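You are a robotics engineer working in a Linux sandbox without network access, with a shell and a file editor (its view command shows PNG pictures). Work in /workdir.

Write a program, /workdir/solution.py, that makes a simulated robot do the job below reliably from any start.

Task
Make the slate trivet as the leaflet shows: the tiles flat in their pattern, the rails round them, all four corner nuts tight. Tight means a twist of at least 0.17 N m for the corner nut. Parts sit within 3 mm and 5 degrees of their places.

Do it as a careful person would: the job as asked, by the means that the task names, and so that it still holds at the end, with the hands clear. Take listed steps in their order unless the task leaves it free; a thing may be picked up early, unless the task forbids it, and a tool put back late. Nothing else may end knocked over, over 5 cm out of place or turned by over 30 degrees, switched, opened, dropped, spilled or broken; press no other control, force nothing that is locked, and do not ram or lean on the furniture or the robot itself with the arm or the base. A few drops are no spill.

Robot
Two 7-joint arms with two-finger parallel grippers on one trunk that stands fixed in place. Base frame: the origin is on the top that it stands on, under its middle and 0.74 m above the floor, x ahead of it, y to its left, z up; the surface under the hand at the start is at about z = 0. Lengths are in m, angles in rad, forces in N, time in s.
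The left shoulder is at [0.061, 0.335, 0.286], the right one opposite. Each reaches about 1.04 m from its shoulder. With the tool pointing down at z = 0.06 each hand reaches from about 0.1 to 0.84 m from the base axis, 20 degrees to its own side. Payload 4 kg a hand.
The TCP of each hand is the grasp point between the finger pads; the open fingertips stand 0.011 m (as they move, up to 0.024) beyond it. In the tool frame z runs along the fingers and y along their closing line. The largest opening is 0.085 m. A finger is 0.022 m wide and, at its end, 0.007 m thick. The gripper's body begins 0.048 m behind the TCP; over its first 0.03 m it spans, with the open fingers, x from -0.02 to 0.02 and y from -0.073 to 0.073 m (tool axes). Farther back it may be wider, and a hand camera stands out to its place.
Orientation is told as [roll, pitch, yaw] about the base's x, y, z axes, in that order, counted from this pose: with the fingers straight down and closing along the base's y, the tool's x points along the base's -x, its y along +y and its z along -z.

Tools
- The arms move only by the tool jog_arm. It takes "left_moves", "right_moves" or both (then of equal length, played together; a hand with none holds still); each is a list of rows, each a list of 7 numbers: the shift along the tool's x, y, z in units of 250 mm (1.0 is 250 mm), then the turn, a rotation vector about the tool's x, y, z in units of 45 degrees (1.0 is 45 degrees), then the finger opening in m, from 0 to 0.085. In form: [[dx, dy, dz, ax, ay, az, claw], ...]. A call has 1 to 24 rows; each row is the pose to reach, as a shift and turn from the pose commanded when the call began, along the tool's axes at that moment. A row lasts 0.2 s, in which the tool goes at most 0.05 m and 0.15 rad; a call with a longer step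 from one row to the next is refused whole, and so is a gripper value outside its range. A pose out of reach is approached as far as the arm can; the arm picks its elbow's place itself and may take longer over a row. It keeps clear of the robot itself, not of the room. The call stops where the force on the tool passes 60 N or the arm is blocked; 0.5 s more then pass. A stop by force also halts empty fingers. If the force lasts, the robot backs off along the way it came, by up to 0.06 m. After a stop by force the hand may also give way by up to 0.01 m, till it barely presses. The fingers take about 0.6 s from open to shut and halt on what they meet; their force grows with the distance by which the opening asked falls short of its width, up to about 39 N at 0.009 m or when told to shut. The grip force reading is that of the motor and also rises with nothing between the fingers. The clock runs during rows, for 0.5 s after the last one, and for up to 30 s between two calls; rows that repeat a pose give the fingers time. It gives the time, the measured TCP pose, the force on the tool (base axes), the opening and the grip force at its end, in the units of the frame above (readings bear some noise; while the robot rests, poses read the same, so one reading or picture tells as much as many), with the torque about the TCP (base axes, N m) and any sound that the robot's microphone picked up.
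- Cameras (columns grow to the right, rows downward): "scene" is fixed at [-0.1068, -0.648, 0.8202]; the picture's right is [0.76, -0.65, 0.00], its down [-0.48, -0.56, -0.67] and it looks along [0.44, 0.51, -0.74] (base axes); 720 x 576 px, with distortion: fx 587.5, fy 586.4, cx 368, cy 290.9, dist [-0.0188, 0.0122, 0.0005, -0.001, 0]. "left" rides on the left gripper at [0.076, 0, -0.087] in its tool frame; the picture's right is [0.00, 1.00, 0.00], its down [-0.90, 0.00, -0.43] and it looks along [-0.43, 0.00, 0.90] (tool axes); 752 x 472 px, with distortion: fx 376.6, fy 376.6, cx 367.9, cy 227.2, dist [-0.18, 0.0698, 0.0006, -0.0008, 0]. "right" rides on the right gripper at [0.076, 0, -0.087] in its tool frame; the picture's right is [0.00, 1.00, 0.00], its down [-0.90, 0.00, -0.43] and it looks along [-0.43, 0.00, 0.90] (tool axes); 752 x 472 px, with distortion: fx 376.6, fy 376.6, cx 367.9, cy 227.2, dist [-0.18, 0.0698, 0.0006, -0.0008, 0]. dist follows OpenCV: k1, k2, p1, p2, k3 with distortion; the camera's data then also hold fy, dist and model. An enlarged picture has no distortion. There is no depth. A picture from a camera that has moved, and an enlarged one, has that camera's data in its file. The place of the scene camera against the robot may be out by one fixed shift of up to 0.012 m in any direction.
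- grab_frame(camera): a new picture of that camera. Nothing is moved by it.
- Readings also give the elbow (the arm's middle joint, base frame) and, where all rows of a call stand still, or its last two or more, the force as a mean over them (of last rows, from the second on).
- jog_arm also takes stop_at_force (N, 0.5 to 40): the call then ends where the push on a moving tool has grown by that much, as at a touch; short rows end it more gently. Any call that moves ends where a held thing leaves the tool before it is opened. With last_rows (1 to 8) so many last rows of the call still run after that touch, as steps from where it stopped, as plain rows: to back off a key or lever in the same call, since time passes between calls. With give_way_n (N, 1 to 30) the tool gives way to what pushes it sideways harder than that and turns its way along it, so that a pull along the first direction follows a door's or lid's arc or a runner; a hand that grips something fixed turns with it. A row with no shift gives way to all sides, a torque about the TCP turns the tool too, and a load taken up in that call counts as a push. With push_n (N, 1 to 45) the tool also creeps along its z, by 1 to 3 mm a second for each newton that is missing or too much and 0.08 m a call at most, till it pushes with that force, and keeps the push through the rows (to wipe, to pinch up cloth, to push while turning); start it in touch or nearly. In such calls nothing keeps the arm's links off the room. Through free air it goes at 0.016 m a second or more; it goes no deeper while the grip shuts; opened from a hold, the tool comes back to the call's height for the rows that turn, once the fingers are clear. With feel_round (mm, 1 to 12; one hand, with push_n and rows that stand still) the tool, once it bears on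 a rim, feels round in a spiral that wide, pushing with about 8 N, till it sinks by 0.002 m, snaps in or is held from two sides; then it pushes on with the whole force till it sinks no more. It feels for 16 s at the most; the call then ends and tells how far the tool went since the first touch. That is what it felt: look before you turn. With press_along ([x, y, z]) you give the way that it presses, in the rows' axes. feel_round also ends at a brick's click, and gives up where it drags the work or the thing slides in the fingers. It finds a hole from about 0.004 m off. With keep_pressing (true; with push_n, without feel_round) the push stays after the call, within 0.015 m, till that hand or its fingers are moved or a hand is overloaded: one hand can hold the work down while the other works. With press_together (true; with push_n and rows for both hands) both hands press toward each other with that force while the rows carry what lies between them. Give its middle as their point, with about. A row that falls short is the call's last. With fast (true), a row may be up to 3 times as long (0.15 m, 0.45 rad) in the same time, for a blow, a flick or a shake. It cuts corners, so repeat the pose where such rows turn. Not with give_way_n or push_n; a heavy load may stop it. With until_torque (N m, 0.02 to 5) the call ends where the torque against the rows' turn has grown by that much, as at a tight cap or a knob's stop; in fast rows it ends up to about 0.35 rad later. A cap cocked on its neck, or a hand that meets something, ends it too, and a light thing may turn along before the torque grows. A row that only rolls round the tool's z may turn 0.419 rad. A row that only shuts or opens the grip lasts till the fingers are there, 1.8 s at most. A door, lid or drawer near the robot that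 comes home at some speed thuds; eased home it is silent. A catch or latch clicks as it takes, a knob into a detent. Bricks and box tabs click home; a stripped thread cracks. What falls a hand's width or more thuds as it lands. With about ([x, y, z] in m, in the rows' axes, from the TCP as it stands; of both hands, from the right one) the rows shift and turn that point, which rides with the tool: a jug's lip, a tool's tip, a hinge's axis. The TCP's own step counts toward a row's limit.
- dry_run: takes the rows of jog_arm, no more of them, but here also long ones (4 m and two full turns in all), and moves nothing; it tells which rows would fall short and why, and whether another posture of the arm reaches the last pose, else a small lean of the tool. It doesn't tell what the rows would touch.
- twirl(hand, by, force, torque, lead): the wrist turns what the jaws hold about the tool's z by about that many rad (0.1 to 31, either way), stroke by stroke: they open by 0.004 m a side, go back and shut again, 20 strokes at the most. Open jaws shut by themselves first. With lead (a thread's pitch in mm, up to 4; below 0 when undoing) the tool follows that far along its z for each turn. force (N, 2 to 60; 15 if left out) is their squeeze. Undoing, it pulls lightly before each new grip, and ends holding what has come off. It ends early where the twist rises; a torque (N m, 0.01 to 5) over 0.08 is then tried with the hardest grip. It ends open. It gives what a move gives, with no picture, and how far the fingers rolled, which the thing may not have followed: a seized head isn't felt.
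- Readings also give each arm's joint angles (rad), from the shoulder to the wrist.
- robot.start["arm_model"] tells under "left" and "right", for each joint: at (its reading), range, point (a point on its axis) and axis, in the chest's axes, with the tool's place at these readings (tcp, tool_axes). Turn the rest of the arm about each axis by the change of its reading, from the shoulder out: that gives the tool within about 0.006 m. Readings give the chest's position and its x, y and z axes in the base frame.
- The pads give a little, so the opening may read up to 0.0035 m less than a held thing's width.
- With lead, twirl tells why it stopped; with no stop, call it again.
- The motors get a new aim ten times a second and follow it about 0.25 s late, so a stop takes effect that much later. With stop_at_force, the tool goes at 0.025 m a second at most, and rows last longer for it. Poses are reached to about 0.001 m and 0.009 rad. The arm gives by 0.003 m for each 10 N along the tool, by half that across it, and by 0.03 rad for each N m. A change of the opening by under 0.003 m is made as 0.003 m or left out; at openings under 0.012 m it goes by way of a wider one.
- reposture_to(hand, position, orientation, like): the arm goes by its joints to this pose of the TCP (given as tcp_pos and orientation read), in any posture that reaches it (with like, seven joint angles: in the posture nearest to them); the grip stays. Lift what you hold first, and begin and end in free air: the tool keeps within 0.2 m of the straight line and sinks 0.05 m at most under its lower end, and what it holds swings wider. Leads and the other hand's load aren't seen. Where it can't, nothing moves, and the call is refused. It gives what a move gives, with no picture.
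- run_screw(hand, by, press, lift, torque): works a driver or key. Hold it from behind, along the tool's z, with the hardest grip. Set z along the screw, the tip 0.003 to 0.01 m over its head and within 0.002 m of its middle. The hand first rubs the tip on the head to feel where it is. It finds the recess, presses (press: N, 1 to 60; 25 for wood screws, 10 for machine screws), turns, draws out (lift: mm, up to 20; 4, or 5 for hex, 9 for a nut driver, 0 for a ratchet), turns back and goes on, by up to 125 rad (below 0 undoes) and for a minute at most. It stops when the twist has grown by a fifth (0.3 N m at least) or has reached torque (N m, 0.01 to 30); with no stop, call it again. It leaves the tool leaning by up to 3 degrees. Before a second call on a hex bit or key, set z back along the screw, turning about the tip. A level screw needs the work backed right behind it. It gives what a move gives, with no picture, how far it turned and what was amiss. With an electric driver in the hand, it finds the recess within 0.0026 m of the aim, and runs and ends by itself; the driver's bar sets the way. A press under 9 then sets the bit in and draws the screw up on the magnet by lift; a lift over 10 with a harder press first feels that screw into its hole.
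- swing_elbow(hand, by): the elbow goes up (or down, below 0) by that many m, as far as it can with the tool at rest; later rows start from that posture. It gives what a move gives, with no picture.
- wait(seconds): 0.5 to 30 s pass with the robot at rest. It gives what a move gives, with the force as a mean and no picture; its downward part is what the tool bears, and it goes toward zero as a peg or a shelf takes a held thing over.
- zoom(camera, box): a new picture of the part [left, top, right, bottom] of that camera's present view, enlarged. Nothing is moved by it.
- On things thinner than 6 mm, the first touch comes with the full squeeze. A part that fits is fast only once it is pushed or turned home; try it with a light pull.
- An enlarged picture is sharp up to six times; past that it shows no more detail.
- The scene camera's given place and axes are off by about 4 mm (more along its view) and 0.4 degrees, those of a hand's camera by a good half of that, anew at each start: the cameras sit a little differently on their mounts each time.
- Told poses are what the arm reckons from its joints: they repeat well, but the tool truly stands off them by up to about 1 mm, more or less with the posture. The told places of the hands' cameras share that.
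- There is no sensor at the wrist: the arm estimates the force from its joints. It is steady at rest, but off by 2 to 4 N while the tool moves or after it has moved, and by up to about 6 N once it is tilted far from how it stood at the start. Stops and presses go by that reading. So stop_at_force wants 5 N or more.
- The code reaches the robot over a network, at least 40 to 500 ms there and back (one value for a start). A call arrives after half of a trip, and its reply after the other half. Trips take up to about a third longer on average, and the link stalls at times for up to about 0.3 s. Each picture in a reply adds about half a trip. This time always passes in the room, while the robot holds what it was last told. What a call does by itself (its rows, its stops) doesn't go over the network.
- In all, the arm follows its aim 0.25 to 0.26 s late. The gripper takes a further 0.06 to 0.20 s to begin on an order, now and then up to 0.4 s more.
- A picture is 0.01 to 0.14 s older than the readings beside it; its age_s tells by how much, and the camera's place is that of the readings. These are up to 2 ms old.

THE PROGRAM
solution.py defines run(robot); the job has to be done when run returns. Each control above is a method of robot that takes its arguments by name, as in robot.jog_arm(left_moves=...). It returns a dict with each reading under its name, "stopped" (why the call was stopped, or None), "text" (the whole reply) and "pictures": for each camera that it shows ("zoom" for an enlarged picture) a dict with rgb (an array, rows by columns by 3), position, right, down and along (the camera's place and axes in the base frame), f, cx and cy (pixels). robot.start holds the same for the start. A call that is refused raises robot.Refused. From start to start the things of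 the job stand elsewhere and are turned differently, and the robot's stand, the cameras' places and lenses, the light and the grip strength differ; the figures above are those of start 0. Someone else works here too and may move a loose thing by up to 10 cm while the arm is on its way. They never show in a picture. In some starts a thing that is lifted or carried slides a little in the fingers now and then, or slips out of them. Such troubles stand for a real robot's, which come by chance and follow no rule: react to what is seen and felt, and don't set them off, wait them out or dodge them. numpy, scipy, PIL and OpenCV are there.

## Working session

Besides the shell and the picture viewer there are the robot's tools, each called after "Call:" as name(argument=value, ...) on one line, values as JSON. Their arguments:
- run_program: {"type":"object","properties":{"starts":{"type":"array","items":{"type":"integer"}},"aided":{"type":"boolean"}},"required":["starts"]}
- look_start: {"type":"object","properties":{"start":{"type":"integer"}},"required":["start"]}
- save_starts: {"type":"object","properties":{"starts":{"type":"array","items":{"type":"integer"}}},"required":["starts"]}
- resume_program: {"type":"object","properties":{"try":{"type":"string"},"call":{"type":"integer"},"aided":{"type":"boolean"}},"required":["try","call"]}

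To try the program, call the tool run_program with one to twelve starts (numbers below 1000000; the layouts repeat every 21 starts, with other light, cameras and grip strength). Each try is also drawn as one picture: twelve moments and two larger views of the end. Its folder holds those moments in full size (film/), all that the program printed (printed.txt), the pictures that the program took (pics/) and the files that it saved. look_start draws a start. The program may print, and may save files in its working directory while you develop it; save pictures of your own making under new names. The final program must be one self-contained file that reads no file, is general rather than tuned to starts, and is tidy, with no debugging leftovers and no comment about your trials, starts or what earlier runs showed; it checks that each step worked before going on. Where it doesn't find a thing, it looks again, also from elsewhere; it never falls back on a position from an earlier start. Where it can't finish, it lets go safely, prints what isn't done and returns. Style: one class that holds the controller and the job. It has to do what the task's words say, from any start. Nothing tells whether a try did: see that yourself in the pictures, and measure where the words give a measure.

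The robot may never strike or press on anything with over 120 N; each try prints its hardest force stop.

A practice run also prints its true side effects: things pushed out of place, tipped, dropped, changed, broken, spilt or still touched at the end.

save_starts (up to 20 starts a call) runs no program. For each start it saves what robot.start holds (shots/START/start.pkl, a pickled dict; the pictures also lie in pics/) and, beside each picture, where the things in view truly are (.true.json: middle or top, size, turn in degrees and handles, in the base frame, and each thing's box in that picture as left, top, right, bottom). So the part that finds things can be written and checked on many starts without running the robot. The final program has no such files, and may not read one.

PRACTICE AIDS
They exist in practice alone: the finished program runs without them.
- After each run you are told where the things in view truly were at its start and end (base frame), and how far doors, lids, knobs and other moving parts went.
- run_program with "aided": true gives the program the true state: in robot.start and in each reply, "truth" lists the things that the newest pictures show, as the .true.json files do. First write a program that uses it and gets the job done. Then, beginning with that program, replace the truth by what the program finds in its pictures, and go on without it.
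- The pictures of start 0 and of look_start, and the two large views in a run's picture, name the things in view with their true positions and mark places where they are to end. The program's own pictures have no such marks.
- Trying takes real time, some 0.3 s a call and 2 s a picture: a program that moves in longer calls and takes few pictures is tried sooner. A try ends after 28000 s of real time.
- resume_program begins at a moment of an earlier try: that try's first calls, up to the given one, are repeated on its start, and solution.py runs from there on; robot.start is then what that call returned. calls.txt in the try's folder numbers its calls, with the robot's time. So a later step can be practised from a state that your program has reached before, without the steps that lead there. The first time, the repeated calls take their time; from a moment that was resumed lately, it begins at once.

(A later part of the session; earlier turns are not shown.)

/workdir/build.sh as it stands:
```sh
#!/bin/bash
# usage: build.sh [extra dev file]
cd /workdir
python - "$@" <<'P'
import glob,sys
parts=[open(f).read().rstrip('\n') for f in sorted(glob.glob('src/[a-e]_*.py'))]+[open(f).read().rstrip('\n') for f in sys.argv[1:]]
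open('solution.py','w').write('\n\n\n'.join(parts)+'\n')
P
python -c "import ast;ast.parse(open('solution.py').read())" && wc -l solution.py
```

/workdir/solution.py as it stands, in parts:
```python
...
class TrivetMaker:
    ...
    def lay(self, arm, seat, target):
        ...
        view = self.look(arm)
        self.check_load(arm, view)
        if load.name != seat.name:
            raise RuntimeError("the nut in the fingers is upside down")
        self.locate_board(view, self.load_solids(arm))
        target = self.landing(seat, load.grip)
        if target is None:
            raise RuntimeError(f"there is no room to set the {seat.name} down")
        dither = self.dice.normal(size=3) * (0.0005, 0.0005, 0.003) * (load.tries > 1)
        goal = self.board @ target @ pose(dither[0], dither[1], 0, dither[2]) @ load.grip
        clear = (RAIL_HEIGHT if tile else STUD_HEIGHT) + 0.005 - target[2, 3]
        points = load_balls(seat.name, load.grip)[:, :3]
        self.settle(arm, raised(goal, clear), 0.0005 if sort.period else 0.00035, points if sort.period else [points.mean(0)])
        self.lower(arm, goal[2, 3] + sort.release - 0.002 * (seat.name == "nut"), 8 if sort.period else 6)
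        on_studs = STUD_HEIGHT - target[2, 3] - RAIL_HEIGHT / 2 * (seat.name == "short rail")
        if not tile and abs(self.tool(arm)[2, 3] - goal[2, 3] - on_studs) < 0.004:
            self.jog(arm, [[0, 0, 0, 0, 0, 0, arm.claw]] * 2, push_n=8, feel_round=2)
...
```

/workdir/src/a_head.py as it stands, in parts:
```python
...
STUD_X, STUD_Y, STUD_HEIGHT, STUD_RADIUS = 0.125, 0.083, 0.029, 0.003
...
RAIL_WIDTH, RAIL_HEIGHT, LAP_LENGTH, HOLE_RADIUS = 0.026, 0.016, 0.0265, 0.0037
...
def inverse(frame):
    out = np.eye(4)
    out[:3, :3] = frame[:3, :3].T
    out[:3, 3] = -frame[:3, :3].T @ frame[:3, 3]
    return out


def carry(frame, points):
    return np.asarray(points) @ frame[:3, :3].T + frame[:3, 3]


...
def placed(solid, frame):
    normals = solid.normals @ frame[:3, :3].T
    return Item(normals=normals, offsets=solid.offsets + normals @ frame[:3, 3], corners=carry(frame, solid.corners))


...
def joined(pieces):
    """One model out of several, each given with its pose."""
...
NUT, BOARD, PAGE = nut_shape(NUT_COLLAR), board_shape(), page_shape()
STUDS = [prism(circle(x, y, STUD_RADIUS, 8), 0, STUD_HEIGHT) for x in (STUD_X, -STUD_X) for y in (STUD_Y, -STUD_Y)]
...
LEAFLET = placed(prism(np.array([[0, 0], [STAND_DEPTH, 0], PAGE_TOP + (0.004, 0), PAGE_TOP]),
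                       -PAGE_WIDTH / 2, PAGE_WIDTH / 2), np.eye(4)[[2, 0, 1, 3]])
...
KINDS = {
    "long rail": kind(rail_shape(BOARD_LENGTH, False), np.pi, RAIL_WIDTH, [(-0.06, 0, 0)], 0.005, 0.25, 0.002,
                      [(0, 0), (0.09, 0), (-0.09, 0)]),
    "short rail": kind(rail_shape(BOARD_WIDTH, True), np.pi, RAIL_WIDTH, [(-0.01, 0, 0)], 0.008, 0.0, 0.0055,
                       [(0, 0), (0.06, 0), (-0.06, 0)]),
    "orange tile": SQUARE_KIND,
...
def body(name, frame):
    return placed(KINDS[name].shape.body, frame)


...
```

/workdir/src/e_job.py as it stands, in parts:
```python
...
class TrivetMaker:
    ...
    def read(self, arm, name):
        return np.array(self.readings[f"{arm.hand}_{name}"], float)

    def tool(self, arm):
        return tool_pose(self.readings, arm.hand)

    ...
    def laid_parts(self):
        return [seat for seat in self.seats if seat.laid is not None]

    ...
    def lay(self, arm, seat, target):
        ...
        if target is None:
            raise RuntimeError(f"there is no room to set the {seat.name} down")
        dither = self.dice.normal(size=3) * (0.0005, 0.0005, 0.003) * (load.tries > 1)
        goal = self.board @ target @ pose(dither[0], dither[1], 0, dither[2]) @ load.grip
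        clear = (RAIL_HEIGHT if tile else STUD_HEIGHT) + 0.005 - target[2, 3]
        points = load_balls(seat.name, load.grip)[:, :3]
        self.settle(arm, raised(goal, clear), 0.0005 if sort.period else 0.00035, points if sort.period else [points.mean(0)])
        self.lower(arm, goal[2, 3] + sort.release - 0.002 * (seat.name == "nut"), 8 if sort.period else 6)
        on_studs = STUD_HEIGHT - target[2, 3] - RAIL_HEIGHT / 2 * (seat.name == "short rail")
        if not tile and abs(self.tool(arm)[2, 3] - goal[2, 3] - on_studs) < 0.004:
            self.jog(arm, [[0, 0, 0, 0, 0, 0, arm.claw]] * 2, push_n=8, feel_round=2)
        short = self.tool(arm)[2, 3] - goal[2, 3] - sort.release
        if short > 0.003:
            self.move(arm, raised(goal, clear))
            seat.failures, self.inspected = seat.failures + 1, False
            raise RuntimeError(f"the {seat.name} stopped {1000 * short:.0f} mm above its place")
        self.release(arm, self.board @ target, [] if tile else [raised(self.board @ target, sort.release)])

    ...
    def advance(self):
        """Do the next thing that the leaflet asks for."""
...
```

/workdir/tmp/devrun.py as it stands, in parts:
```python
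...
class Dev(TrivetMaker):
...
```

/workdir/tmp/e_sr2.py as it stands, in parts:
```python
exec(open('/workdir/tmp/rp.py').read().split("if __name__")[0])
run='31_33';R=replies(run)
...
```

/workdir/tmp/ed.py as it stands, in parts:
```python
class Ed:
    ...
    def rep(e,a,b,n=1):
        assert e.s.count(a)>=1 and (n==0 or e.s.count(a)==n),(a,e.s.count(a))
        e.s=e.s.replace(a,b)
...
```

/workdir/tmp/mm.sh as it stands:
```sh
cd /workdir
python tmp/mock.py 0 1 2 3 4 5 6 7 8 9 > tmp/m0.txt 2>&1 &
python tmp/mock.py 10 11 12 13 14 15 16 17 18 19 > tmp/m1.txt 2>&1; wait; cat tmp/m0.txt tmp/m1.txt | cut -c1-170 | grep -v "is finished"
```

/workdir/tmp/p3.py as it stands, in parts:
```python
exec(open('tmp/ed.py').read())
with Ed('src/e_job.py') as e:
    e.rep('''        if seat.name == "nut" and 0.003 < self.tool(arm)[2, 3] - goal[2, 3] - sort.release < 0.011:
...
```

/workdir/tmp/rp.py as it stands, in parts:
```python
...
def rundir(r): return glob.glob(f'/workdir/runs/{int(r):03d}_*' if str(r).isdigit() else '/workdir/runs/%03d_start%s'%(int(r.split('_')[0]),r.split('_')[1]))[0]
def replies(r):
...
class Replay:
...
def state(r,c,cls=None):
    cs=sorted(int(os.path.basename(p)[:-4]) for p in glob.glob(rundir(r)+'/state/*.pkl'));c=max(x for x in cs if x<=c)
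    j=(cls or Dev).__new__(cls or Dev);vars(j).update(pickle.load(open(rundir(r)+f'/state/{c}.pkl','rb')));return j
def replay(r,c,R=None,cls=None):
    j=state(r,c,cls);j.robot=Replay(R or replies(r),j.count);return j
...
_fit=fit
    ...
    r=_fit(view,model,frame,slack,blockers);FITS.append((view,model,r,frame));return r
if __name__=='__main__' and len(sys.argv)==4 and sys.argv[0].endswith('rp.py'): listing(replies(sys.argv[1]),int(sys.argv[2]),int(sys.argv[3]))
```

View /workdir/tmp/a.png

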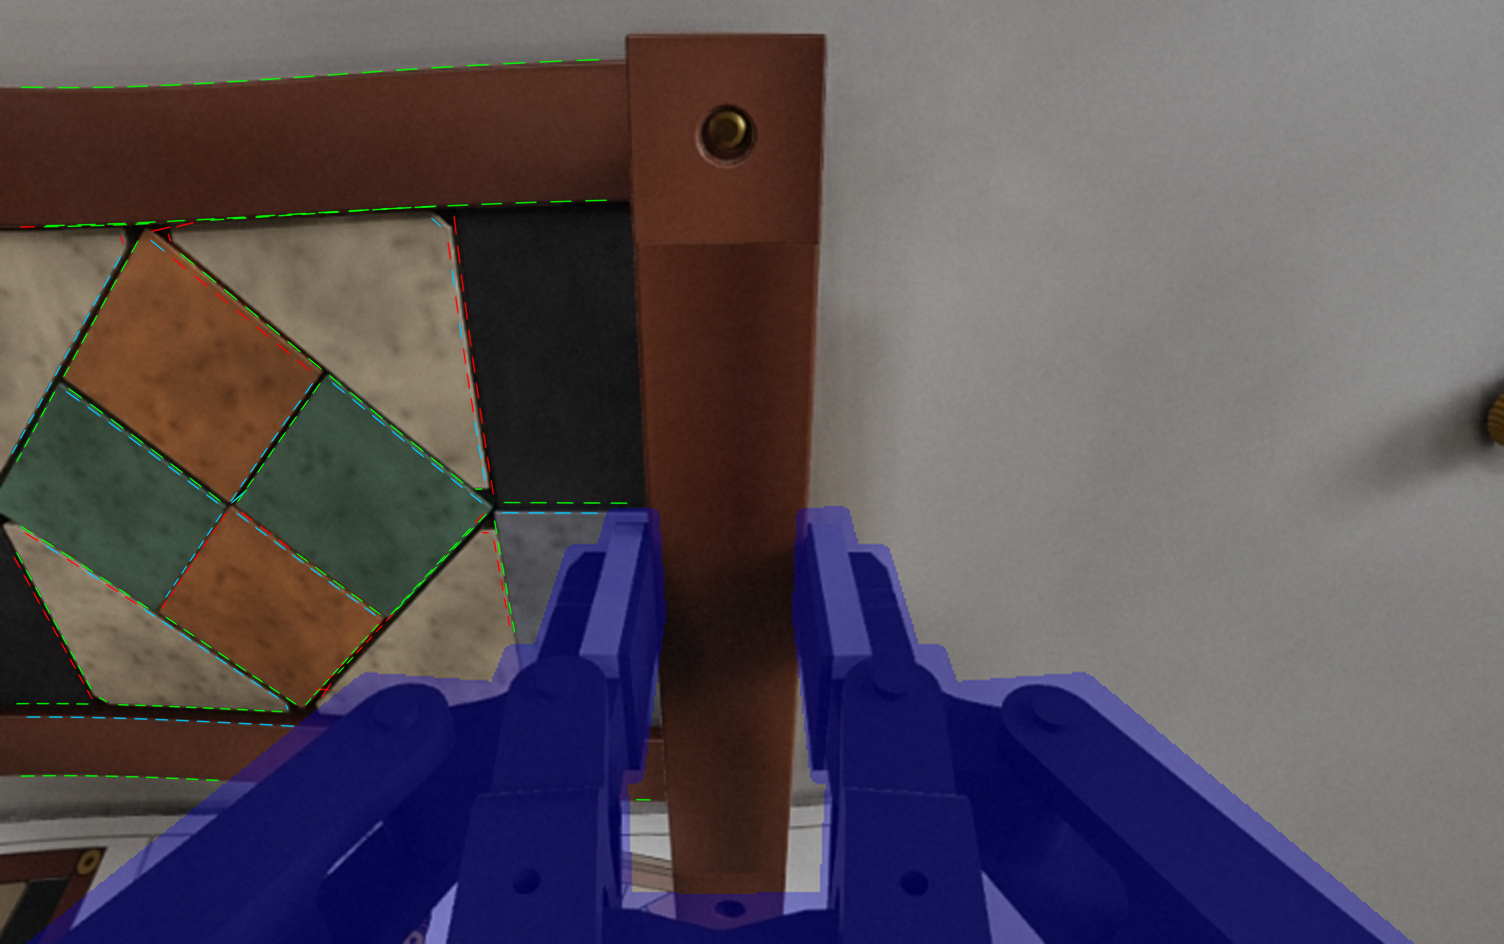

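```bash
cd /workdir && cat > tmp/e_dr.py <<'E'
import sys
runs=sys.argv[1:];sys.argv=sys.argv[:1]
import os;os.environ['SRC']='/workdir/src_bak_031'
exec(open('/workdir/tmp/rp.py').read().split("if __name__")[0])
OUT=[]
class D(Dev):
    def say(s,t): pass
    def locate_board(s,view,blockers=(),guesses=None):
        super().locate_board(view,blockers,guesses)
        laid=s.laid_parts();tiles=[x for x in laid if 'tile' in x.name]
        m=joined([(BOARD,np.eye(4))]+[(KINDS[x.name].shape,x.laid) for x in laid if 'tile' not in x.name]);m.solids+=STUDS+[body(x.name,x.laid) for x in tiles]
        r=_fit(view,m,s.board,(0.0015,0.0015,0.001,0.003,0.003,0.008),[*blockers,placed(LEAFLET,s.leaflet)])
        p=carry(inverse(s.board),s.tool(s.active)[:3,3]);p[2]=0;p=p.clip((-.125,-.083,0),(.125,.083,0))
        d=[1000*(carry(inverse(REF),carry(F,p))-p) for F in (s.board,r.frame)]
        OUT.append((s.robot.count,s.active.hand[0],len(tiles),len(laid),bool(s.active.load),p,d[0],d[1],r.share,r.seen))
for run in runs:
    R=replies(run);OUT=[]
    cs=sorted(int(os.path.basename(p)[:-4]) for p in glob.glob(rundir(run)+'/state/*.pkl'));REF=state(run,cs[0]).board
    for c in cs:
        j=replay(run,c,R,D);j.setbacks=0;j.troubles=(RuntimeError,ValueError)
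        if sum(x.laid is not None for x in j.seats)>17: break
        try: j.advance()
        except (RuntimeError,Replay.Diverged,KeyError): pass
    pickle.dump(OUT,open(f'/workdir/tmp/dr_{run}.pkl','wb'));print(run,len(OUT),flush=True)
E
export OMP_NUM_THREADS=1 OPENBLAS_NUM_THREADS=1
(timeout 560 python tmp/e_dr.py 31_33 31_37 31_40 31_48 30_29 > tmp/o0.txt 2>&1 & timeout 560 python tmp/e_dr.py 31_60 31_62 30_55 30_49 30_25 > tmp/o1.txt 2>&1; wait; cat tmp/o0.txt tmp/o1.txt)
python - <<'E'
import pickle,numpy as np,glob
np.set_printoptions(precision=1,suppress=True,linewidth=200)
for r in pickle.load(open('/workdir/tmp/dr_31_33.pkl','rb')): print(*r[:5],1000*r[5],r[6],r[7],'%.2f'%r[8],r[9])
E
```

```text
31_33 68
31_60 57
31_62 55
30_55 69
44 r 0 0 True [59.7 83.   0. ] [ 0.5 -0.   0.8] [ 0.5 -0.   1.2] 1.00 89
55 r 0 0 False [60.5 83.   0. ] [ 0.3 -0.   0.5] [ 0.3 -0.   0.8] 0.97 111
60 r 0 0 False [-32.2  83.    0. ] [ 0.1 -0.1  0.1] [ 0.1 -0.1  0.3] 0.98 107
67 r 0 1 True [ 59.7 -83.    0. ] [-0.1 -0.1  0.1] [-0.1 -0.1  0.3] 0.87 118
80 r 0 1 False [ 59.9 -82.8   0. ] [-0.1 -0.1  0.2] [-0.1 -0.1  0.5] 0.87 156
85 r 0 1 False [-32.6 -74.2   0. ] [-0.1  0.  -0.1] [-0.1  0.   0.1] 0.85 151
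92 r 0 2 True [-0.5 35.   0. ] [-0.1 -0.  -0.5] [-0.1 -0.  -0.5] 0.86 222
100 r 0 2 False [ 0.4 34.5  0. ] [-0.1  0.  -0.5] [-0.   0.  -0.5] 0.90 250
108 r 1 3 True [ -3.  -33.5   0. ] [-0.2  0.3 -0.3] [-0.2  0.4 -0.3] 0.86 189
114 r 1 3 False [ -4.1 -33.5   0. ] [ 0.   0.2 -0.4] [ 0.   0.2 -0.3] 0.83 253
121 r 1 3 False [23.2 -8.9  0. ] [-0.1  0.4 -0.6] [-0.2  0.4 -0.6] 0.88 211
127 r 1 3 False [24.  -8.6  0. ] [-0.1  0.2 -0.5] [-0.1  0.2 -0.6] 0.85 209
134 r 2 4 True [-50.2  11.3   0. ] [ 0.3  0.6 -0.6] [ 0.3  0.6 -0.6] 0.92 198
141 r 2 4 False [-51.2  11.2   0. ] [ 0.5 -0.  -0.4] [ 0.5 -0.  -0.4] 0.91 214
148 r 2 4 False [-10.7  24.7   0. ] [ 0.1  0.3 -0.7] [ 0.1  0.3 -0.8] 0.91 196
156 l 3 5 True [44.3 16.8  0. ] [ 0.3 -0.3 -0.6] [ 0.5 -0.3 -0.1] 0.90 117
162 l 3 5 False [46.4 14.6  0. ] [ 0.2 -0.2 -0.5] [ 0.4 -0.2 -0.7] 0.91 152
167 l 3 5 False [ 59.5 -24.2   0. ] [ 0.1 -0.4 -0.4] [ 0.1 -0.3 -0.5] 0.94 141
174 l 4 6 True [94.1 34.6  0. ] [ 0.3 -0.3 -0.4] [ 0.2 -0.3 -1.2] 0.85 106
180 l 4 6 False [94.5 35.2  0. ] [ 0.3 -0.2 -0.9] [ 0.1 -0.2 -1.3] 0.99 153
186 l 4 6 False [73.7 25.5  0. ] [ 0.  -0.2 -0.7] [ 0.1 -0.2 -0.9] 0.98 127
193 l 5 7 True [ 92.9 -33.6   0. ] [ 0.1 -0.2 -0.6] [ 0.2 -0.2 -0.9] 0.90 98
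201 l 5 7 False [ 93.2 -34.2   0. ] [ 0.1 -0.2 -0.5] [-0.  -0.2 -0.5] 0.86 139
207 l 5 7 False [ 72.7 -23.3   0. ] [ 0.1 -0.3 -0.4] [-0.6 -0.3 -1.2] 0.88 114
215 r 6 8 True [-92.9  35.4   0. ] [ 0.8  0.1 -1.8] [ 0.6  0.1 -1.9] 0.97 116
223 r 6 8 False [-92.7  35.3   0. ] [ 0.8  0.2 -2.3] [ 0.7  0.3 -2.4] 0.91 169
229 r 6 8 False [-23.4  75.6   0. ] [ 0.2 -0.1  0.1] [-0.  -1.5 -0.4] 0.85 88
237 r 7 9 True [-92.4 -36.3   0. ] [-0.2  0.6 -0.5] [-0.2  0.5 -0.6] 0.93 82
243 r 7 9 False [-92.4 -36.1   0. ] [-0.1  0.3 -1.1] [-0.2  0.2 -1.4] 0.87 116
250 r 7 9 False [-74.  -22.8   0. ] [-0.   0.3 -0.8] [-0.5  0.2 -1.1] 0.89 92
257 r 8 10 True [-109.   -33.9    0. ] [ 0.1 -0.  -0.1] [ 0.1 -0.  -0.5] 0.78 156
263 r 8 10 False [-107.4  -34.3    0. ] [ 0.   0.  -0.3] [-0.  -0.  -0.4] 0.85 200
269 r 8 10 False [-55.2 -36.5   0. ] [ 0.2  0.6 -0.4] [ 0.1  0.3 -1.6] 0.80 114
276 r 9 11 True [109.8  28.6   0. ] [-0.2  0.5 -0.5] [-0.7  1.6 -2. ] 0.94 50
282 r 9 11 False [109.6  27.7   0. ] [-0.2  0.6 -1.1] [-0.1 -0.5 -0.4] 0.87 94
289 r 9 11 False [55.5 37.8  0. ] [-0.  -0.1  0.2] [-0.8 -1.3 -1.4] 0.78 129
295 r 9 11 False [56.3 37.2  0. ] [-0.7 -0.9 -2.1] [-0.7 -0.9 -2.4] 0.83 123
302 r 10 12 True [-107.9   33.     0. ] [ 0.1  0.4 -0.9] [ 0.2  0.4 -1.5] 1.00 37
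314 r 10 12 False [-107.7   35.     0. ] [ 0.2  0.5 -0.9] [ 0.1 -0.  -1.4] 0.87 91
319 r 10 12 False [-55.5  35.2   0. ] [ 0.9  0.  -1.8] [ 0.3 -0.1 -2.3] 0.85 92
326 l 11 13 True [108.2 -34.7   0. ] [ 0.1 -0.4 -0.4] [ 0.1 -0.4 -0.6] 0.88 137
336 l 11 13 False [107.6 -37.3   0. ] [ 0.3 -0.6 -0.4] [ 0.3 -0.7 -0.5] 0.91 180
343 l 11 13 False [125.  -34.5   0. ] [-0.4 -0.9 -0.9] [-0.8 -0.8 -1.2] 0.90 84
346 l 12 14 False [  1.7 -19.1   0. ] [ 0.  -0.5 -1.2] [ 0.1 -0.5 -1.4] 0.87 150
353 l 12 14 True [125.   11.5   0. ] [-1.4 -1.4 -1.4] [ 1.3 -1.5 -1.7] 0.98 49
365 l 12 14 True [125.   10.5   0. ] [-1.3 -1.4 -1.5] [ 1.6 -1.4 -1.8] 0.98 50
398 l 10 12 False [125.   35.6   0. ] [ 0.2 -1.1 -2.1] [ 0.2 -1.2 -2.1] 0.87 92
403 l 10 12 False [125.   35.6   0. ] [ 0.2 -1.1 -2. ] [ 0.2 -1.2 -2. ] 0.86 92
410 l 11 13 False [125.  -34.7   0. ] [-0.2 -0.6 -0.9] [-0.5 -0.4 -0.9] 0.91 85
420 l 12 14 False [  6.3 -19.4   0. ] [-0.  -0.4 -1.1] [ 0.3 -0.1 -1.1] 0.89 130
427 l 12 14 True [125.  10.   0.] [-0.9 -1.6 -1.9] [ 1.1 -1.4 -2. ] 0.98 53
439 l 12 14 True [124.6   9.7   0. ] [-0.8 -1.5 -1.6] [ 1.2 -1.3 -2. ] 1.00 50
460 l 10 12 False [124.9  35.7   0. ] [ 0.2 -1.2 -1.7] [ 0.4 -1.2 -1.9] 0.88 89
467 l 11 13 False [125. -35.   0.] [-0.2 -0.6 -1.2] [-0.6 -0.4 -0.8] 0.90 86
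476 l 12 14 True [124.9 -10.    0. ] [-0.3 -0.4 -0.8] [-1.4 -0.4 -1. ] 0.96 53
484 l 12 14 True [124.6  -9.9   0. ] [-0.3 -0.4 -0.7] [-1.9 -0.3 -1. ] 0.98 56
498 l 12 14 False [125.   -9.7   0. ] [-0.5 -0.4 -0.8] [-1.1 -0.3 -0.9] 0.90 93
505 l 12 14 False [125.   35.3   0. ] [-0.4 -0.5 -1.4] [-1.1  0.4 -2. ] 1.00 31
507 l 12 15 False [-1. 20.  0.] [ 0.1 -0.1 -1.3] [ 0.3  0.6 -2.3] 0.80 163
515 r 12 15 True [-125.   -10.6    0. ] [ 0.2  1.  -0.9] [ 0.2  1.1 -0.8] 1.00 48
521 r 12 15 False [-125.   -10.9    0. ] [ 0.1  0.8 -0.6] [-1.1  1.  -0.6] 0.95 87
528 r 12 15 False [-124.1   38.4    0. ] [ 0.6  0.7 -1.7] [ 2.2  0.6 -2.2] 0.97 36
536 r 12 16 True [125.  -82.9   0. ] [-0.8 -0.2 -0.6] [-1.  -0.5 -0.1] 0.93 95
548 r 12 16 False [124.8 -83.    0. ] [-0.6  0.3 -1.8] [-0.2  1.8 -3.1] 0.82 122
550 r 12 17 False [125.  -81.9   0. ] [-1.4 -0.5 -1.2] [-1.4 -0.5 -0.8] 0.76 108
588 r 12 17 False [124.8 -83.    0. ] [-1.4 -0.5 -0.9] [-1.4 -0.5 -0.8] 0.76 149
595 r 12 17 True [-125.  -83.    0.] [-0.5  1.3 -1.7] [ 0.4  1.5 -0.2] 0.82 73
606 r 12 17 False [-125.  -83.    0.] [-0.8  1.7 -2.2] [-1.   1.8 -2.3] 0.88 86bash: 14271 Killed                     timeout 560 python tmp/e_dr.py 31_60 31_62 30_55 30_49 30_25 > tmp/o1.txt 2>&1
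```

```bash
cd /workdir && cat > tmp/p4.py <<'E'
exec(open('tmp/ed.py').read())
with Ed('src/e_job.py') as e:
    e.rep('''        on_studs = STUD_HEIGHT - target[2, 3] - RAIL_HEIGHT / 2 * (seat.name == "short rail")
        if not tile and abs(self.tool(arm)[2, 3] - goal[2, 3] - on_studs) < 0.004:
''','''        if not tile and self.tool(arm)[2, 3] - goal[2, 3] - sort.release > 0.003:
''')
E
python tmp/p4.py && cat > tmp/devrails.py <<'E'
_advance = Dev.advance
def _limited(self):
    if all(seat.done for seat in self.seats if seat.name == "short rail"):
        raise SystemExit
    return _advance(self)
Dev.advance = _limited
E
./build.sh tmp/devrun.py tmp/devrails.py; ls runs/030_start55/state | sort -n | tr '\n' ' ' | grep -o " 4[0-9][0-9].pkl" | tr -d '\n'; echo; ls runs/030_start49/state | sort -n | tr '\n' ' ' | grep -o " 4[0-9][0-9].pkl" | tr -d '\n'; echo;  python tmp/rp.py 30_55 425 440 | cut -c1-150 | grep -v grab; python tmp/rp.py 30_49 450 467 | cut -c1-150 | grep -v grab
```

```text
2343 solution.py
 405.pkl 418.pkl 425.pkl 427.pkl 432.pkl 443.pkl 451.pkl 452.pkl 459.pkl 461.pkl 466.pkl 473.pkl 475.pkl 480.pkl 482.pkl 488.pkl 498.pkl
 409.pkl 416.pkl 418.pkl 424.pkl 437.pkl 441.pkl 443.pkl 452.pkl 459.pkl 470.pkl 480.pkl 481.pkl 488.pkl 490.pkl 495.pkl
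426 654.6 jog_ r 12  [440.2 -137.7 140.1 | 0.11 0.29 -135.39] op 0.0851 gf 0 F [-0.3 -0.2 -1.1] Tz -0.03  
428 657.3 jog_ r 6  [648.3 -208.7 101.4 | -0.11 0.17 -135.33] op 0.0564 gf 0 F [-1.   0.5 -0.8] Tz -0.14  
430 659.0 jog_ r 2  [649.0 -208.2 54.2 | 0.00 0.17 -135.33] op 0.0424 gf 0 F [-1.2  1.1 -0.6] Tz -0.17  
431 660.7 jog_ r 5 {'stop_at_force': 8} [648.6 -208.7 31.2 | 0.00 0.11 -135.33] op 0.0424 gf 0 F [-1.1  1.1 -0.5] Tz -0.04  
432 662.0 jog_ r 1  [648.7 -208.7 31.6 | 0.00 0.17 -135.33] op 0.0260 gf 27 F [-0.9  1.1 -0.4] Tz -0.06  
433 663.6 jog_ r 5  [536.5 -218.1 96.2 | 0.63 0.40 -143.41] op 0.0260 gf 27 F [-0.4  1.4 -0.2] Tz -0.11  
435 665.2 jog_ r 1  [536.2 -217.8 82.8 | 0.29 0.11 -143.41] op 0.0260 gf 27 F [-0.1 -0.4 -0.4] Tz -0.11  
437 666.5 jog_ r 2  [536.8 -218.5 84.0 | -0.06 -0.29 -143.53] op 0.0260 gf 26 F [-1.4  0.4 -0.9] Tz 0.06  
439 669.3 jog_ r 6 {'stop_at_force': 8} [537.4 -218.1 59.7 | 0.00 0.00 -143.41] op 0.0260 gf 27 F [-1.1  1.9 -1.1] Tz 0.05 stopped in row 6 (right han
440 670.2 jog_ r 1  [536.7 -218.5 84.7 | 0.40 -0.29 -143.41] op 0.0260 gf 27 F [ 0.   0.  -1.3] Tz -0.17  
450 807.4 jog_ l 1  [622.5 -208.1 42.3 | 0.00 17.19 129.03] op 0.0136 gf 0 F [-0.3  3.1  3.2] Tz 0.02  
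451 808.7 jog_ l 2  [597.9 -180.3 81.2 | 0.11 17.30 129.03] op 0.0136 gf 0 F [2.4 0.8 0.4] Tz -0.06  
453 813.7 jog_ l 13  [306.1 67.7 373.5 | -0.11 0.23 124.62] op 0.0136 gf 0 F [ 0.7 -0.3  0.2] Tz 0.13  
454 816.2 jog_ r 8  [583.9 -238.2 101.7 | 0.11 0.00 -135.39] op 0.0564 gf 0 F [-1.1 -0.3  0.6] Tz 0.06  
456 819.2 jog_ r 2  [581.8 -243.0 55.0 | 0.00 0.23 -135.33] op 0.0424 gf 0 F [0.7 2.6 1. ] Tz 0.03  
458 821.6 jog_ r 5 {'stop_at_force': 8} [581.7 -242.4 31.6 | -0.11 0.11 -135.33] op 0.0424 gf 0 F [0.4 1.  3.2] Tz 0.17  
459 823.1 jog_ r 1  [581.5 -242.4 31.4 | -0.11 0.11 -135.33] op 0.0260 gf 27 F [0.4 1.  3.1] Tz 0.14  
460 824.8 jog_ r 4  [544.5 -198.4 95.5 | -0.11 0.11 -135.33] op 0.0260 gf 27 F [-1.1  1.3  1.1] Tz 0.12  
462 827.0 jog_ r 1  [542.4 -199.1 84.2 | 0.29 0.40 -135.28] op 0.0260 gf 26 F [ 1.  -0.3  0.9] Tz 0.11  
464 828.9 jog_ r 2  [542.8 -199.3 83.9 | 0.23 0.40 -135.22] op 0.0260 gf 26 F [-1.1  1.5  2.6] Tz 0.22  
466 831.5 jog_ r 6 {'stop_at_force': 8} [543.2 -198.6 59.5 | 0.11 0.23 -135.10] op 0.0260 gf 27 F [-0.9 -0.5  9.3] Tz 0.18  
467 832.6 jog_ r 1  [542.7 -199.7 80.6 | 0.17 0.40 -135.22] op 0.0260 gf 27 F [0.2 1.  0.6] Tz 0.03  
```

```bash
cd /workdir && echo /workdir/runs/030_start55/state/432.pkl > tmp/resume.txt
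```

```text
(no output)
```

Call:
resume_program(try="runs/030_start55", call=432)

```text
start 55: the program ran to its end; ended at 707 s after 38 calls; force stops 0; side effects: none; picture: runs/034_start55/film.png
truly, at the start (base frame, m): trivet board middle [0.454, -0.126, 0.025], turned -53.0 degrees; long rail middle [0.267, -0.309, 0.008], turned -21.0 degrees; short rail middle [0.296, 0.014, 0.008], turned 50.0 degrees; long rail middle [0.366, -0.261, 0.008], turned -45.0 degrees; short rail middle [0.641, -0.217, 0.008], turned 45.0 degrees; orange square tile middle [0.066, -0.073, 0.006], turned -43.0 degrees; orange square tile middle [0.393, -0.435, 0.006], turned -142.0 degrees; green square tile middle [0.6, -0.367, 0.006], turned -69.0 degrees; green square tile middle [0.205, 0.032, 0.006], turned -158.0 degrees; beige corner tile middle [0.326, 0.166, 0.006], turned -10.0 degrees; beige corner tile middle [0.687, -0.541, 0.006], turned -77.0 degrees; beige corner tile middle [0.663, -0.424, 0.006], turned -54.0 degrees; beige corner tile middle [0.214, 0.277, 0.006], turned -40.0 degrees; black end tile middle [0.721, -0.246, 0.006], turned -123.0 degrees; grey end tile middle [0.18, -0.095, 0.006], turned 32.0 degrees; grey end tile middle [0.065, 0.228, 0.006], turned -48.0 degrees
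truly, at the end (base frame, m): trivet board middle [0.454, -0.126, 0.025], turned -53.0 degrees; long rail middle [0.521, -0.076, 0.028], turned -53.0 degrees; short rail middle [0.379, -0.026, 0.028], turned 37.0 degrees; long rail middle [0.387, -0.176, 0.028], turned -53.0 degrees; short rail middle [0.529, -0.226, 0.028], turned 37.0 degrees; orange square tile middle [0.482, -0.104, 0.026], turned -8.0 degrees; orange square tile middle [0.426, -0.146, 0.026], turned -98.0 degrees; green square tile middle [0.475, -0.154, 0.026], turned -9.0 degrees; green square tile middle [0.433, -0.098, 0.026], turned -98.0 degrees; beige corner tile middle [0.402, -0.118, 0.026], turned -53.0 degrees; beige corner tile middle [0.462, -0.073, 0.026], turned -143.0 degrees; beige corner tile middle [0.447, -0.177, 0.026], turned 37.0 degrees; beige corner tile middle [0.506, -0.132, 0.026], turned 127.0 degrees; black end tile middle [0.371, -0.075, 0.026], turned -53.0 degrees; grey end tile middle [0.427, -0.033, 0.026], turned 126.0 degrees; grey end tile middle [0.48, -0.218, 0.026], turned -53.0 degrees
  678.2 s  [448] short rail laid, 1.5 mm and 0.1 degrees off
  706.2 s  [470] short rail laid, 0.4 mm and 0.4 degrees off
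```

```bash
cd /workdir && python tmp/rp.py 34_55 433 520 | cut -c1-290 | grep -v "grab" | sed 's/the force on the tool changed.*//' | head -50
```

```text
433 664.6 jog_ r 5  [537.4 -218.2 95.4 | 0.23 0.00 -143.41] op 0.0260 gf 26 F [-1.1  0.4 -1.5] Tz -0.07  
435 666.2 jog_ r 1  [538.1 -218.0 85.7 | 0.63 -0.29 -143.41] op 0.0260 gf 27 F [-1.5  0.9 -0.8] Tz 0.05  
437 667.7 jog_ r 2  [538.2 -218.8 85.9 | 0.63 -0.29 -143.41] op 0.0260 gf 27 F [-1.   0.2 -1.3] Tz -0.21  
439 669.0 jog_ r 2  [537.8 -218.5 85.7 | 0.46 -0.29 -143.18] op 0.0260 gf 27 F [-1.6  1.1 -1.5] Tz 0.04  
441 671.2 jog_ r 6 {'stop_at_force': 8} [537.9 -218.3 56.8 | 0.46 -0.29 -143.18] op 0.0260 gf 27 F [-0.3  1.1 -1.7] Tz 0.05  
442 672.3 jog_ r 1  [538.1 -218.2 57.2 | 0.46 -0.17 -143.18] op 0.0329 gf 0 F [-0.3  1.1 -1.2] Tz 0.07  
443 673.4 jog_ r 2  [537.2 -218.4 127.9 | 0.57 -0.23 -143.30] op 0.0329 gf 0 F [-0.4  0.8 -0.9] Tz -0.09  
445 675.4 jog_ r 3  [529.9 -224.5 70.0 | 0.17 0.11 -143.18] op 0.0141 gf 0 F [-1.   0.4  0.1] Tz -0.04  
446 677.1 jog_ r 5 {'stop_at_force': 12} [530.7 -224.8 60.5 | 0.11 0.11 -143.18] op 0.0141 gf 0 F [-1.4  0.8  0.7] Tz -0.08 stopped in row 5 (right hand): 
447 678.2 jog_ r 2  [501.4 -245.5 99.0 | 0.23 0.29 -143.18] op 0.0141 gf 0 F [-1.   0.7 -1. ] Tz 0.03  
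449 680.1 jog_ r 4  [436.2 -133.4 139.9 | 0.23 0.00 -151.49] op 0.0851 gf 0 F [-0.5 -1.1 -0.9] Tz -0.10  
451 682.4 jog_ l 3  [106.4 63.4 412.1 | -0.23 0.23 -163.87] op 0.0481 gf 0 F [0.3 1.3 1.6] Tz -0.08  
452 684.3 jog_ r 6  [301.6 21.3 100.6 | 0.06 -0.11 -130.18] op 0.0560 gf 0 F [-0.1  0.2 -0.9] Tz 0.05  
454 685.9 jog_ r 2  [302.9 23.4 54.1 | 0.00 -0.11 -129.95] op 0.0420 gf 0 F [-0.3  1.  -1. ] Tz 0.04  
455 687.6 jog_ r 5 {'stop_at_force': 8} [302.4 23.5 32.2 | -0.11 0.00 -129.95] op 0.0420 gf 0 F [-1.1  0.9 -1. ] Tz -0.09  
456 689.2 jog_ r 1  [302.5 23.4 32.4 | -0.11 0.00 -130.41] op 0.0260 gf 27 F [-1.   0.  -0.2] Tz -0.25  
457 691.7 jog_ r 5  [386.9 -17.7 95.6 | 0.17 0.40 -143.30] op 0.0260 gf 27 F [-0.5  0.1 -1.4] Tz -0.08  
459 693.2 jog_ r 1  [387.2 -18.6 86.4 | 0.17 -0.40 -143.30] op 0.0260 gf 27 F [-1.5  0.9 -1.4] Tz -0.05  
461 694.7 jog_ r 2  [387.6 -18.8 86.5 | 0.17 -0.29 -143.58] op 0.0260 gf 27 F [-0.7  0.9 -1.2] Tz -0.08  
463 696.8 jog_ r 6 {'stop_at_force': 8} [386.9 -18.9 58.4 | 0.29 -0.29 -143.58] op 0.0260 gf 27 F [-1.8  0.7 -1.7] Tz 0.11  
464 698.4 jog_ r 1  [387.0 -18.9 58.5 | 0.17 -0.29 -143.58] op 0.0329 gf 0 F [-1.5  0.6 -1.3] Tz 0.09  
465 700.3 jog_ r 2  [387.7 -19.1 127.4 | 0.29 -0.29 -143.58] op 0.0329 gf 0 F [-0.6 -0.2 -1. ] Tz -0.08  
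467 702.9 jog_ r 3  [379.0 -24.8 70.8 | -0.11 -0.11 -143.58] op 0.0141 gf 0 F [-1.2  0.6 -0.5] Tz -0.08  
468 704.6 jog_ r 5 {'stop_at_force': 12} [379.6 -24.5 60.5 | -0.11 -0.11 -143.58] op 0.0141 gf 0 F [-1.2  0.2  0.8] Tz 0.11 stopped in row 5 (right hand): 
469 706.2 jog_ r 3  [350.9 -45.3 99.7 | 0.29 0.52 -143.58] op 0.0141 gf 0 F [-0.7  0.5 -1.2] Tz -0.07  
```

```bash
cd /workdir && ./build.sh tmp/devrun.py tmp/devrails.py && python - <<'E'
s=open('/workdir/solution.py').read()
a="dither = self.dice.normal(size=3) * (0.0005, 0.0005, 0.003) * (load.tries > 1)"
assert a in s
s=s.replace(a,a+" + np.array([0.0009, 0, 0]) * (load.tries == 1) * np.sign(seat.frame[0, 3])")
open('/workdir/solution.py','w').write(s)
E
```

```text
2343 solution.py
```

Call:
resume_program(try="runs/030_start55", call=432)

```text
start 55: the program ran to its end; ended at 712 s after 42 calls; force stops 0; side effects: none; picture: runs/035_start55/film.png
truly, at the start (base frame, m): trivet board middle [0.454, -0.126, 0.025], turned -53.0 degrees; long rail middle [0.267, -0.309, 0.008], turned -21.0 degrees; short rail middle [0.296, 0.014, 0.008], turned 50.0 degrees; long rail middle [0.366, -0.261, 0.008], turned -45.0 degrees; short rail middle [0.641, -0.217, 0.008], turned 45.0 degrees; orange square tile middle [0.066, -0.073, 0.006], turned -43.0 degrees; orange square tile middle [0.393, -0.435, 0.006], turned -142.0 degrees; green square tile middle [0.6, -0.367, 0.006], turned -69.0 degrees; green square tile middle [0.205, 0.032, 0.006], turned -158.0 degrees; beige corner tile middle [0.326, 0.166, 0.006], turned -10.0 degrees; beige corner tile middle [0.687, -0.541, 0.006], turned -77.0 degrees; beige corner tile middle [0.663, -0.424, 0.006], turned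 -54.0 degrees; beige corner tile middle [0.214, 0.277, 0.006], turned -40.0 degrees; black end tile middle [0.721, -0.246, 0.006], turned -123.0 degrees; grey end tile middle [0.18, -0.095, 0.006], turned 32.0 degrees; grey end tile middle [0.065, 0.228, 0.006], turned -48.0 degrees
truly, at the end (base frame, m): trivet board middle [0.454, -0.126, 0.025], turned -53.0 degrees; long rail middle [0.521, -0.076, 0.028], turned -53.0 degrees; short rail middle [0.378, -0.026, 0.028], turned 36.0 degrees; long rail middle [0.386, -0.175, 0.028], turned -53.0 degrees; short rail middle [0.528, -0.226, 0.028], turned 36.0 degrees; orange square tile middle [0.482, -0.104, 0.026], turned -8.0 degrees; orange square tile middle [0.426, -0.146, 0.026], turned -98.0 degrees; green square tile middle [0.475, -0.154, 0.026], turned -9.0 degrees; green square tile middle [0.433, -0.098, 0.026], turned -98.0 degrees; beige corner tile middle [0.402, -0.118, 0.026], turned -53.0 degrees; beige corner tile middle [0.462, -0.073, 0.026], turned -143.0 degrees; beige corner tile middle [0.447, -0.177, 0.026], turned 37.0 degrees; beige corner tile middle [0.506, -0.132, 0.026], turned 127.0 degrees; black end tile middle [0.371, -0.075, 0.026], turned -53.0 degrees; grey end tile middle [0.427, -0.033, 0.026], turned 126.0 degrees; grey end tile middle [0.479, -0.218, 0.026], turned -53.0 degrees
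  682.7 s  [449] short rail laid, 1.9 mm and 0.3 degrees off
  711.4 s  [474] short rail laid, 1.4 mm and 0.6 degrees off
```

```bash
cd /workdir && python tmp/rp.py 35_55 433 520 | cut -c1-290 | grep -v "grab" | sed 's/the force on the tool changed.*//' | grep -A2 "stop_at\|push_n" | head -50
```

```text
441 671.7 jog_ r 6 {'stop_at_force': 8} [536.0 -219.5 72.6 | 0.57 0.00 -143.41] op 0.0260 gf 27 F [-1.8  1.2 -1.5] Tz -0.04 stopped in row 5 (right hand): 
442 675.7 jog_ r 2 {'push_n': 8, 'feel_round': 2} [537.3 -219.5 55.8 | -0.69 0.40 -143.70] op 0.0260 gf 26 F [0.2 1.2 0.7] Tz -0.10 stopped in row 2 (right hand): it sank and bears again, or is held from two sides; the commanded pose is now the measured one 
443 676.8 jog_ r 1  [537.2 -219.6 55.6 | -0.69 0.40 -143.70] op 0.0329 gf 0 F [-0.8  1.  -0.7] Tz -0.04  
444 678.0 jog_ r 2  [537.4 -219.6 126.4 | -0.63 0.52 -143.70] op 0.0329 gf 0 F [-1.3  0.3 -0.9] Tz -0.12  
--
447 681.6 jog_ r 5 {'stop_at_force': 12} [528.8 -225.9 60.5 | 0.00 -0.17 -143.70] op 0.0141 gf 0 F [-1.2  0.   0.2] Tz 0.01 stopped in row 5 (right hand): 
448 682.7 jog_ r 2  [500.2 -246.1 99.8 | 0.40 0.40 -143.58] op 0.0141 gf 0 F [-0.5  0.2 -0.9] Tz -0.03  
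450 684.8 jog_ r 4  [436.7 -133.0 139.7 | 0.29 0.11 -151.49] op 0.0851 gf 0 F [-0.3  0.3 -1. ] Tz -0.15  
--
456 692.6 jog_ r 5 {'stop_at_force': 8} [303.5 24.2 31.7 | -0.11 -0.11 -130.41] op 0.0424 gf 0 F [-0.4  0.6  0.5] Tz -0.04  
457 694.2 jog_ r 1  [303.6 24.3 31.7 | -0.11 -0.11 -130.41] op 0.0260 gf 26 F [-0.8  0.5  1.1] Tz -0.03  
458 696.0 jog_ r 5  [388.7 -18.2 94.5 | 0.11 0.29 -143.41] op 0.0260 gf 27 F [-1.7  0.9 -0.6] Tz -0.20  
--
467 703.6 jog_ r 6 {'stop_at_force': 8} [387.3 -18.4 57.3 | 0.11 -0.23 -143.58] op 0.0260 gf 26 F [-0.7  1.6 -0.8] Tz -0.17  
468 705.2 jog_ r 1  [387.3 -18.4 57.3 | 0.11 -0.23 -143.58] op 0.0329 gf 0 F [-1.   1.1 -0.3] Tz -0.16  
469 706.5 jog_ r 2  [387.6 -18.0 127.6 | 0.11 -0.11 -143.58] op 0.0329 gf 0 F [-1.1  1.3 -1.1] Tz -0.19  
--
472 710.1 jog_ r 5 {'stop_at_force': 12} [378.2 -24.6 60.4 | 0.11 -0.23 -143.58] op 0.0141 gf 0 F [-0.4  0.7  0.7] Tz -0.18 stopped in row 5 (right hand): 
473 711.4 jog_ r 3  [350.2 -45.4 99.5 | 0.11 0.17 -143.58] op 0.0141 gf 0 F [ 0.2  0.8 -1. ] Tz -0.08  
```

```bash
cd /workdir && ./build.sh tmp/devrun.py && grep -c truth solution.py && export OMP_NUM_THREADS=1 OPENBLAS_NUM_THREADS=1 && bash tmp/mm.sh
```

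```text
2335 solution.py
1
  942.8 s  costly pick nut [ 0.1646 -0.1266] 33 left [-1.35  0.47  0.03 -1.88 -0.    0.  ] relay False
 1180.6 s  relay nut
== start 0.0: clock 1414 cpu 19 calls 422 pics 93 repost 7 drags 12 minroom (0.018, 315, 0.018)
  367.2 s  relay black tile
  949.1 s  costly pick nut [ 0.2405 -0.3469] 43 left [-1.31  0.7   0.03  1.94 -0.    0.  ] relay False
 1179.6 s  relay nut
== start 1.0: clock 1416 cpu 20 calls 432 pics 97 repost 6 drags 13 minroom (0.005, 363, 0.005)
  363.3 s  pre-drag black tile [ 0.029 -0.131] by [0.112 0.072 0.   ]
== start 2.0: clock 1385 cpu 13 calls 419 pics 94 repost 7 drags 12 minroom (0.008, 112, 0.008)
  148.0 s  relay orange tile
  385.7 s  relay black tile
 1201.4 s  costly pick nut [ 0.265  -0.2812] 40 left [-1.25  0.64  0.03 -1.15 -0.    0.  ] relay False
== start 3.0: clock 1445 cpu 17 calls 440 pics 101 repost 6 drags 13 minroom (0.016, 151, 0.016)
  360.2 s  relay black tile
 1184.2 s  relay nut
== start 4.0: clock 1411 cpu 19 calls 432 pics 97 repost 5 drags 13 minroom (0.004, 434, 0.004)
  143.9 s  relay orange tile
  320.0 s  pre-drag beige tile [0.0373 0.0949] by [ 0.112 -0.024  0.   ]
  501.9 s  pre-drag short rail [ 0.999 -0.02 ] by [-0.12  -0.008  0.   ]
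  514.0 s  pre-drag short rail [ 0.879 -0.028] by [-0.12  0.08  0.  ]
  536.2 s  relay short rail
 1032.9 s  relay nut
 1276.4 s  relay nut
== start 5.0: clock 1507 cpu 26 calls 469 pics 109 repost 3 drags 18 minroom (0.006, 450, 0.006)
 1131.6 s  relay nut
== start 6.0: clock 1361 cpu 18 calls 418 pics 93 repost 5 drags 12 minroom (0.006, 392, 0.06)
  147.4 s  pre-drag orange tile [-0.023 -0.105] by [-0.024  0.008  0.   ]
  430.3 s  costly pick grey tile [0.025 0.167] 30 left [-2.28  0.28  0.03 -0.54 -0.43  0.26] relay False
  435.8 s  the left hand has no clear way
  436.3 s  costly pick grey tile [0.025 0.167] 38 left [-2.28  0.28  0.03 -0.54 -0.43  0.26] relay False
  439.5 s  the left hand has no clear way
  450.1 s  pre-drag grey tile [0.025 0.167] by [ 0.088 -0.056  0.   ]
  509.8 s  pre-drag grey tile [0.099 0.03 ] by [ 0.072 -0.048  0.   ]
  586.0 s  pre-drag short rail [ 0.56 -0.24] by [ 0.    -0.016  0.   ]
  842.6 s  costly pick nut [ 0.0557 -0.1416] 44 left [-1.58  0.47  0.03 -0.9  -0.    0.  ] relay False
 1073.5 s  relay nut
 1307.2 s  relay nut
== start 7.0: clock 1544 cpu 45 calls 476 pics 104 repost 8 drags 17 minroom (0.0, 166, 0.0)
 1127.1 s  costly pick nut [0.2176 0.2088] 43 right [ 1.29  0.56  0.03 -1.53 -0.    0.  ] relay False
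== start 8.0: clock 1363 cpu 11 calls 411 pics 91 repost 6 drags 11 minroom (0.022, 85, 0.022)
  316.6 s  relay beige tile
== start 9.0: clock 1388 cpu 12 calls 420 pics 96 repost 3 drags 12 minroom (0.022, 1371, 0.022)
  292.3 s  relay beige tile
  941.6 s  costly pick nut [ 0.1976 -0.1684] 31 left [-1.3   0.52  0.03  1.82 -0.    0.  ] relay False
 1169.1 s  relay nut
== start 10.0: clock 1397 cpu 19 calls 429 pics 98 repost 5 drags 13 minroom (0.018, 293, 0.018)
  352.3 s  pre-drag black tile [ 0.929 -0.26 ] by [-0.112 -0.008  0.   ]
  948.1 s  costly pick nut [0.2158 0.1961] 39 right [ 1.28  0.55  0.03  0.08 -0.    0.  ] relay False
 1193.1 s  relay nut
== start 11.0: clock 1426 cpu 19 calls 431 pics 96 repost 6 drags 13 minroom (-0.008, 6, -0.008)
  957.4 s  relay nut
 1190.6 s  relay nut
== start 12.0: clock 1419 cpu 24 calls 430 pics 96 repost 7 drags 13 minroom (0.013, 97, 0.013)
  317.8 s  relay beige tile
  457.4 s  pre-drag grey tile [0.065 0.228] by [ 0.096 -0.112  0.   ]
== start 13.0: clock 1463 cpu 17 calls 439 pics 98 repost 6 drags 13 minroom (0.001, 1240, 0.001)
  133.1 s  relay orange tile
== start 14.0: clock 1353 cpu 13 calls 415 pics 93 repost 3 drags 12 minroom (0.011, 85, 0.011)
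  208.0 s  pre-drag green tile [ 0.147 -0.324] by [-0.008  0.104  0.   ]
  311.5 s  costly pick beige tile [ 0.9351 -0.0055] 30 left [-0.27  0.69  0.02 -0.37  0.84 -0.33] relay True
  321.4 s  relay beige tile
  369.2 s  pre-drag beige tile [ 0.7366 -0.2656] by [0.024 0.    0.   ]
  491.8 s  pre-drag grey tile [ 0.85  -0.106] by [-0.12  -0.024  0.   ]
 1240.6 s  relay nut
== start 15.0: clock 1483 cpu 23 calls 459 pics 103 repost 4 drags 16 minroom (-0.002, 294, -0.002)
  226.4 s  costly pick green tile [0.02  0.117] 36 right [ 1.66  0.45  0.02  0.09 -0.    0.  ] relay False
  990.8 s  relay nut
 1235.4 s  relay nut
== start 16.0: clock 1469 cpu 24 calls 450 pics 104 repost 12 drags 14 minroom (0.013, 0, 0.013)
  309.5 s  relay beige tile
== start 17.0: clock 1375 cpu 13 calls 417 pics 96 repost 3 drags 12 minroom (0.012, 130, 0.012)
  279.4 s  costly pick beige tile [0.1246 0.1403] 37 right [ 1.44  0.47  0.02 -1.7  -0.    0.  ] relay False
  424.6 s  pre-drag grey tile [ 0.067 -0.163] by [0.112 0.088 0.   ]
  503.6 s  relay short rail
== start 18.0: clock 1408 cpu 13 calls 429 pics 104 repost 4 drags 13 minroom (-0.012, 0, -0.012)
  402.8 s  relay grey tile
== start 19.0: clock 1373 cpu 12 calls 417 pics 95 repost 3 drags 12 minroom (0.011, 403, 0.011)
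```

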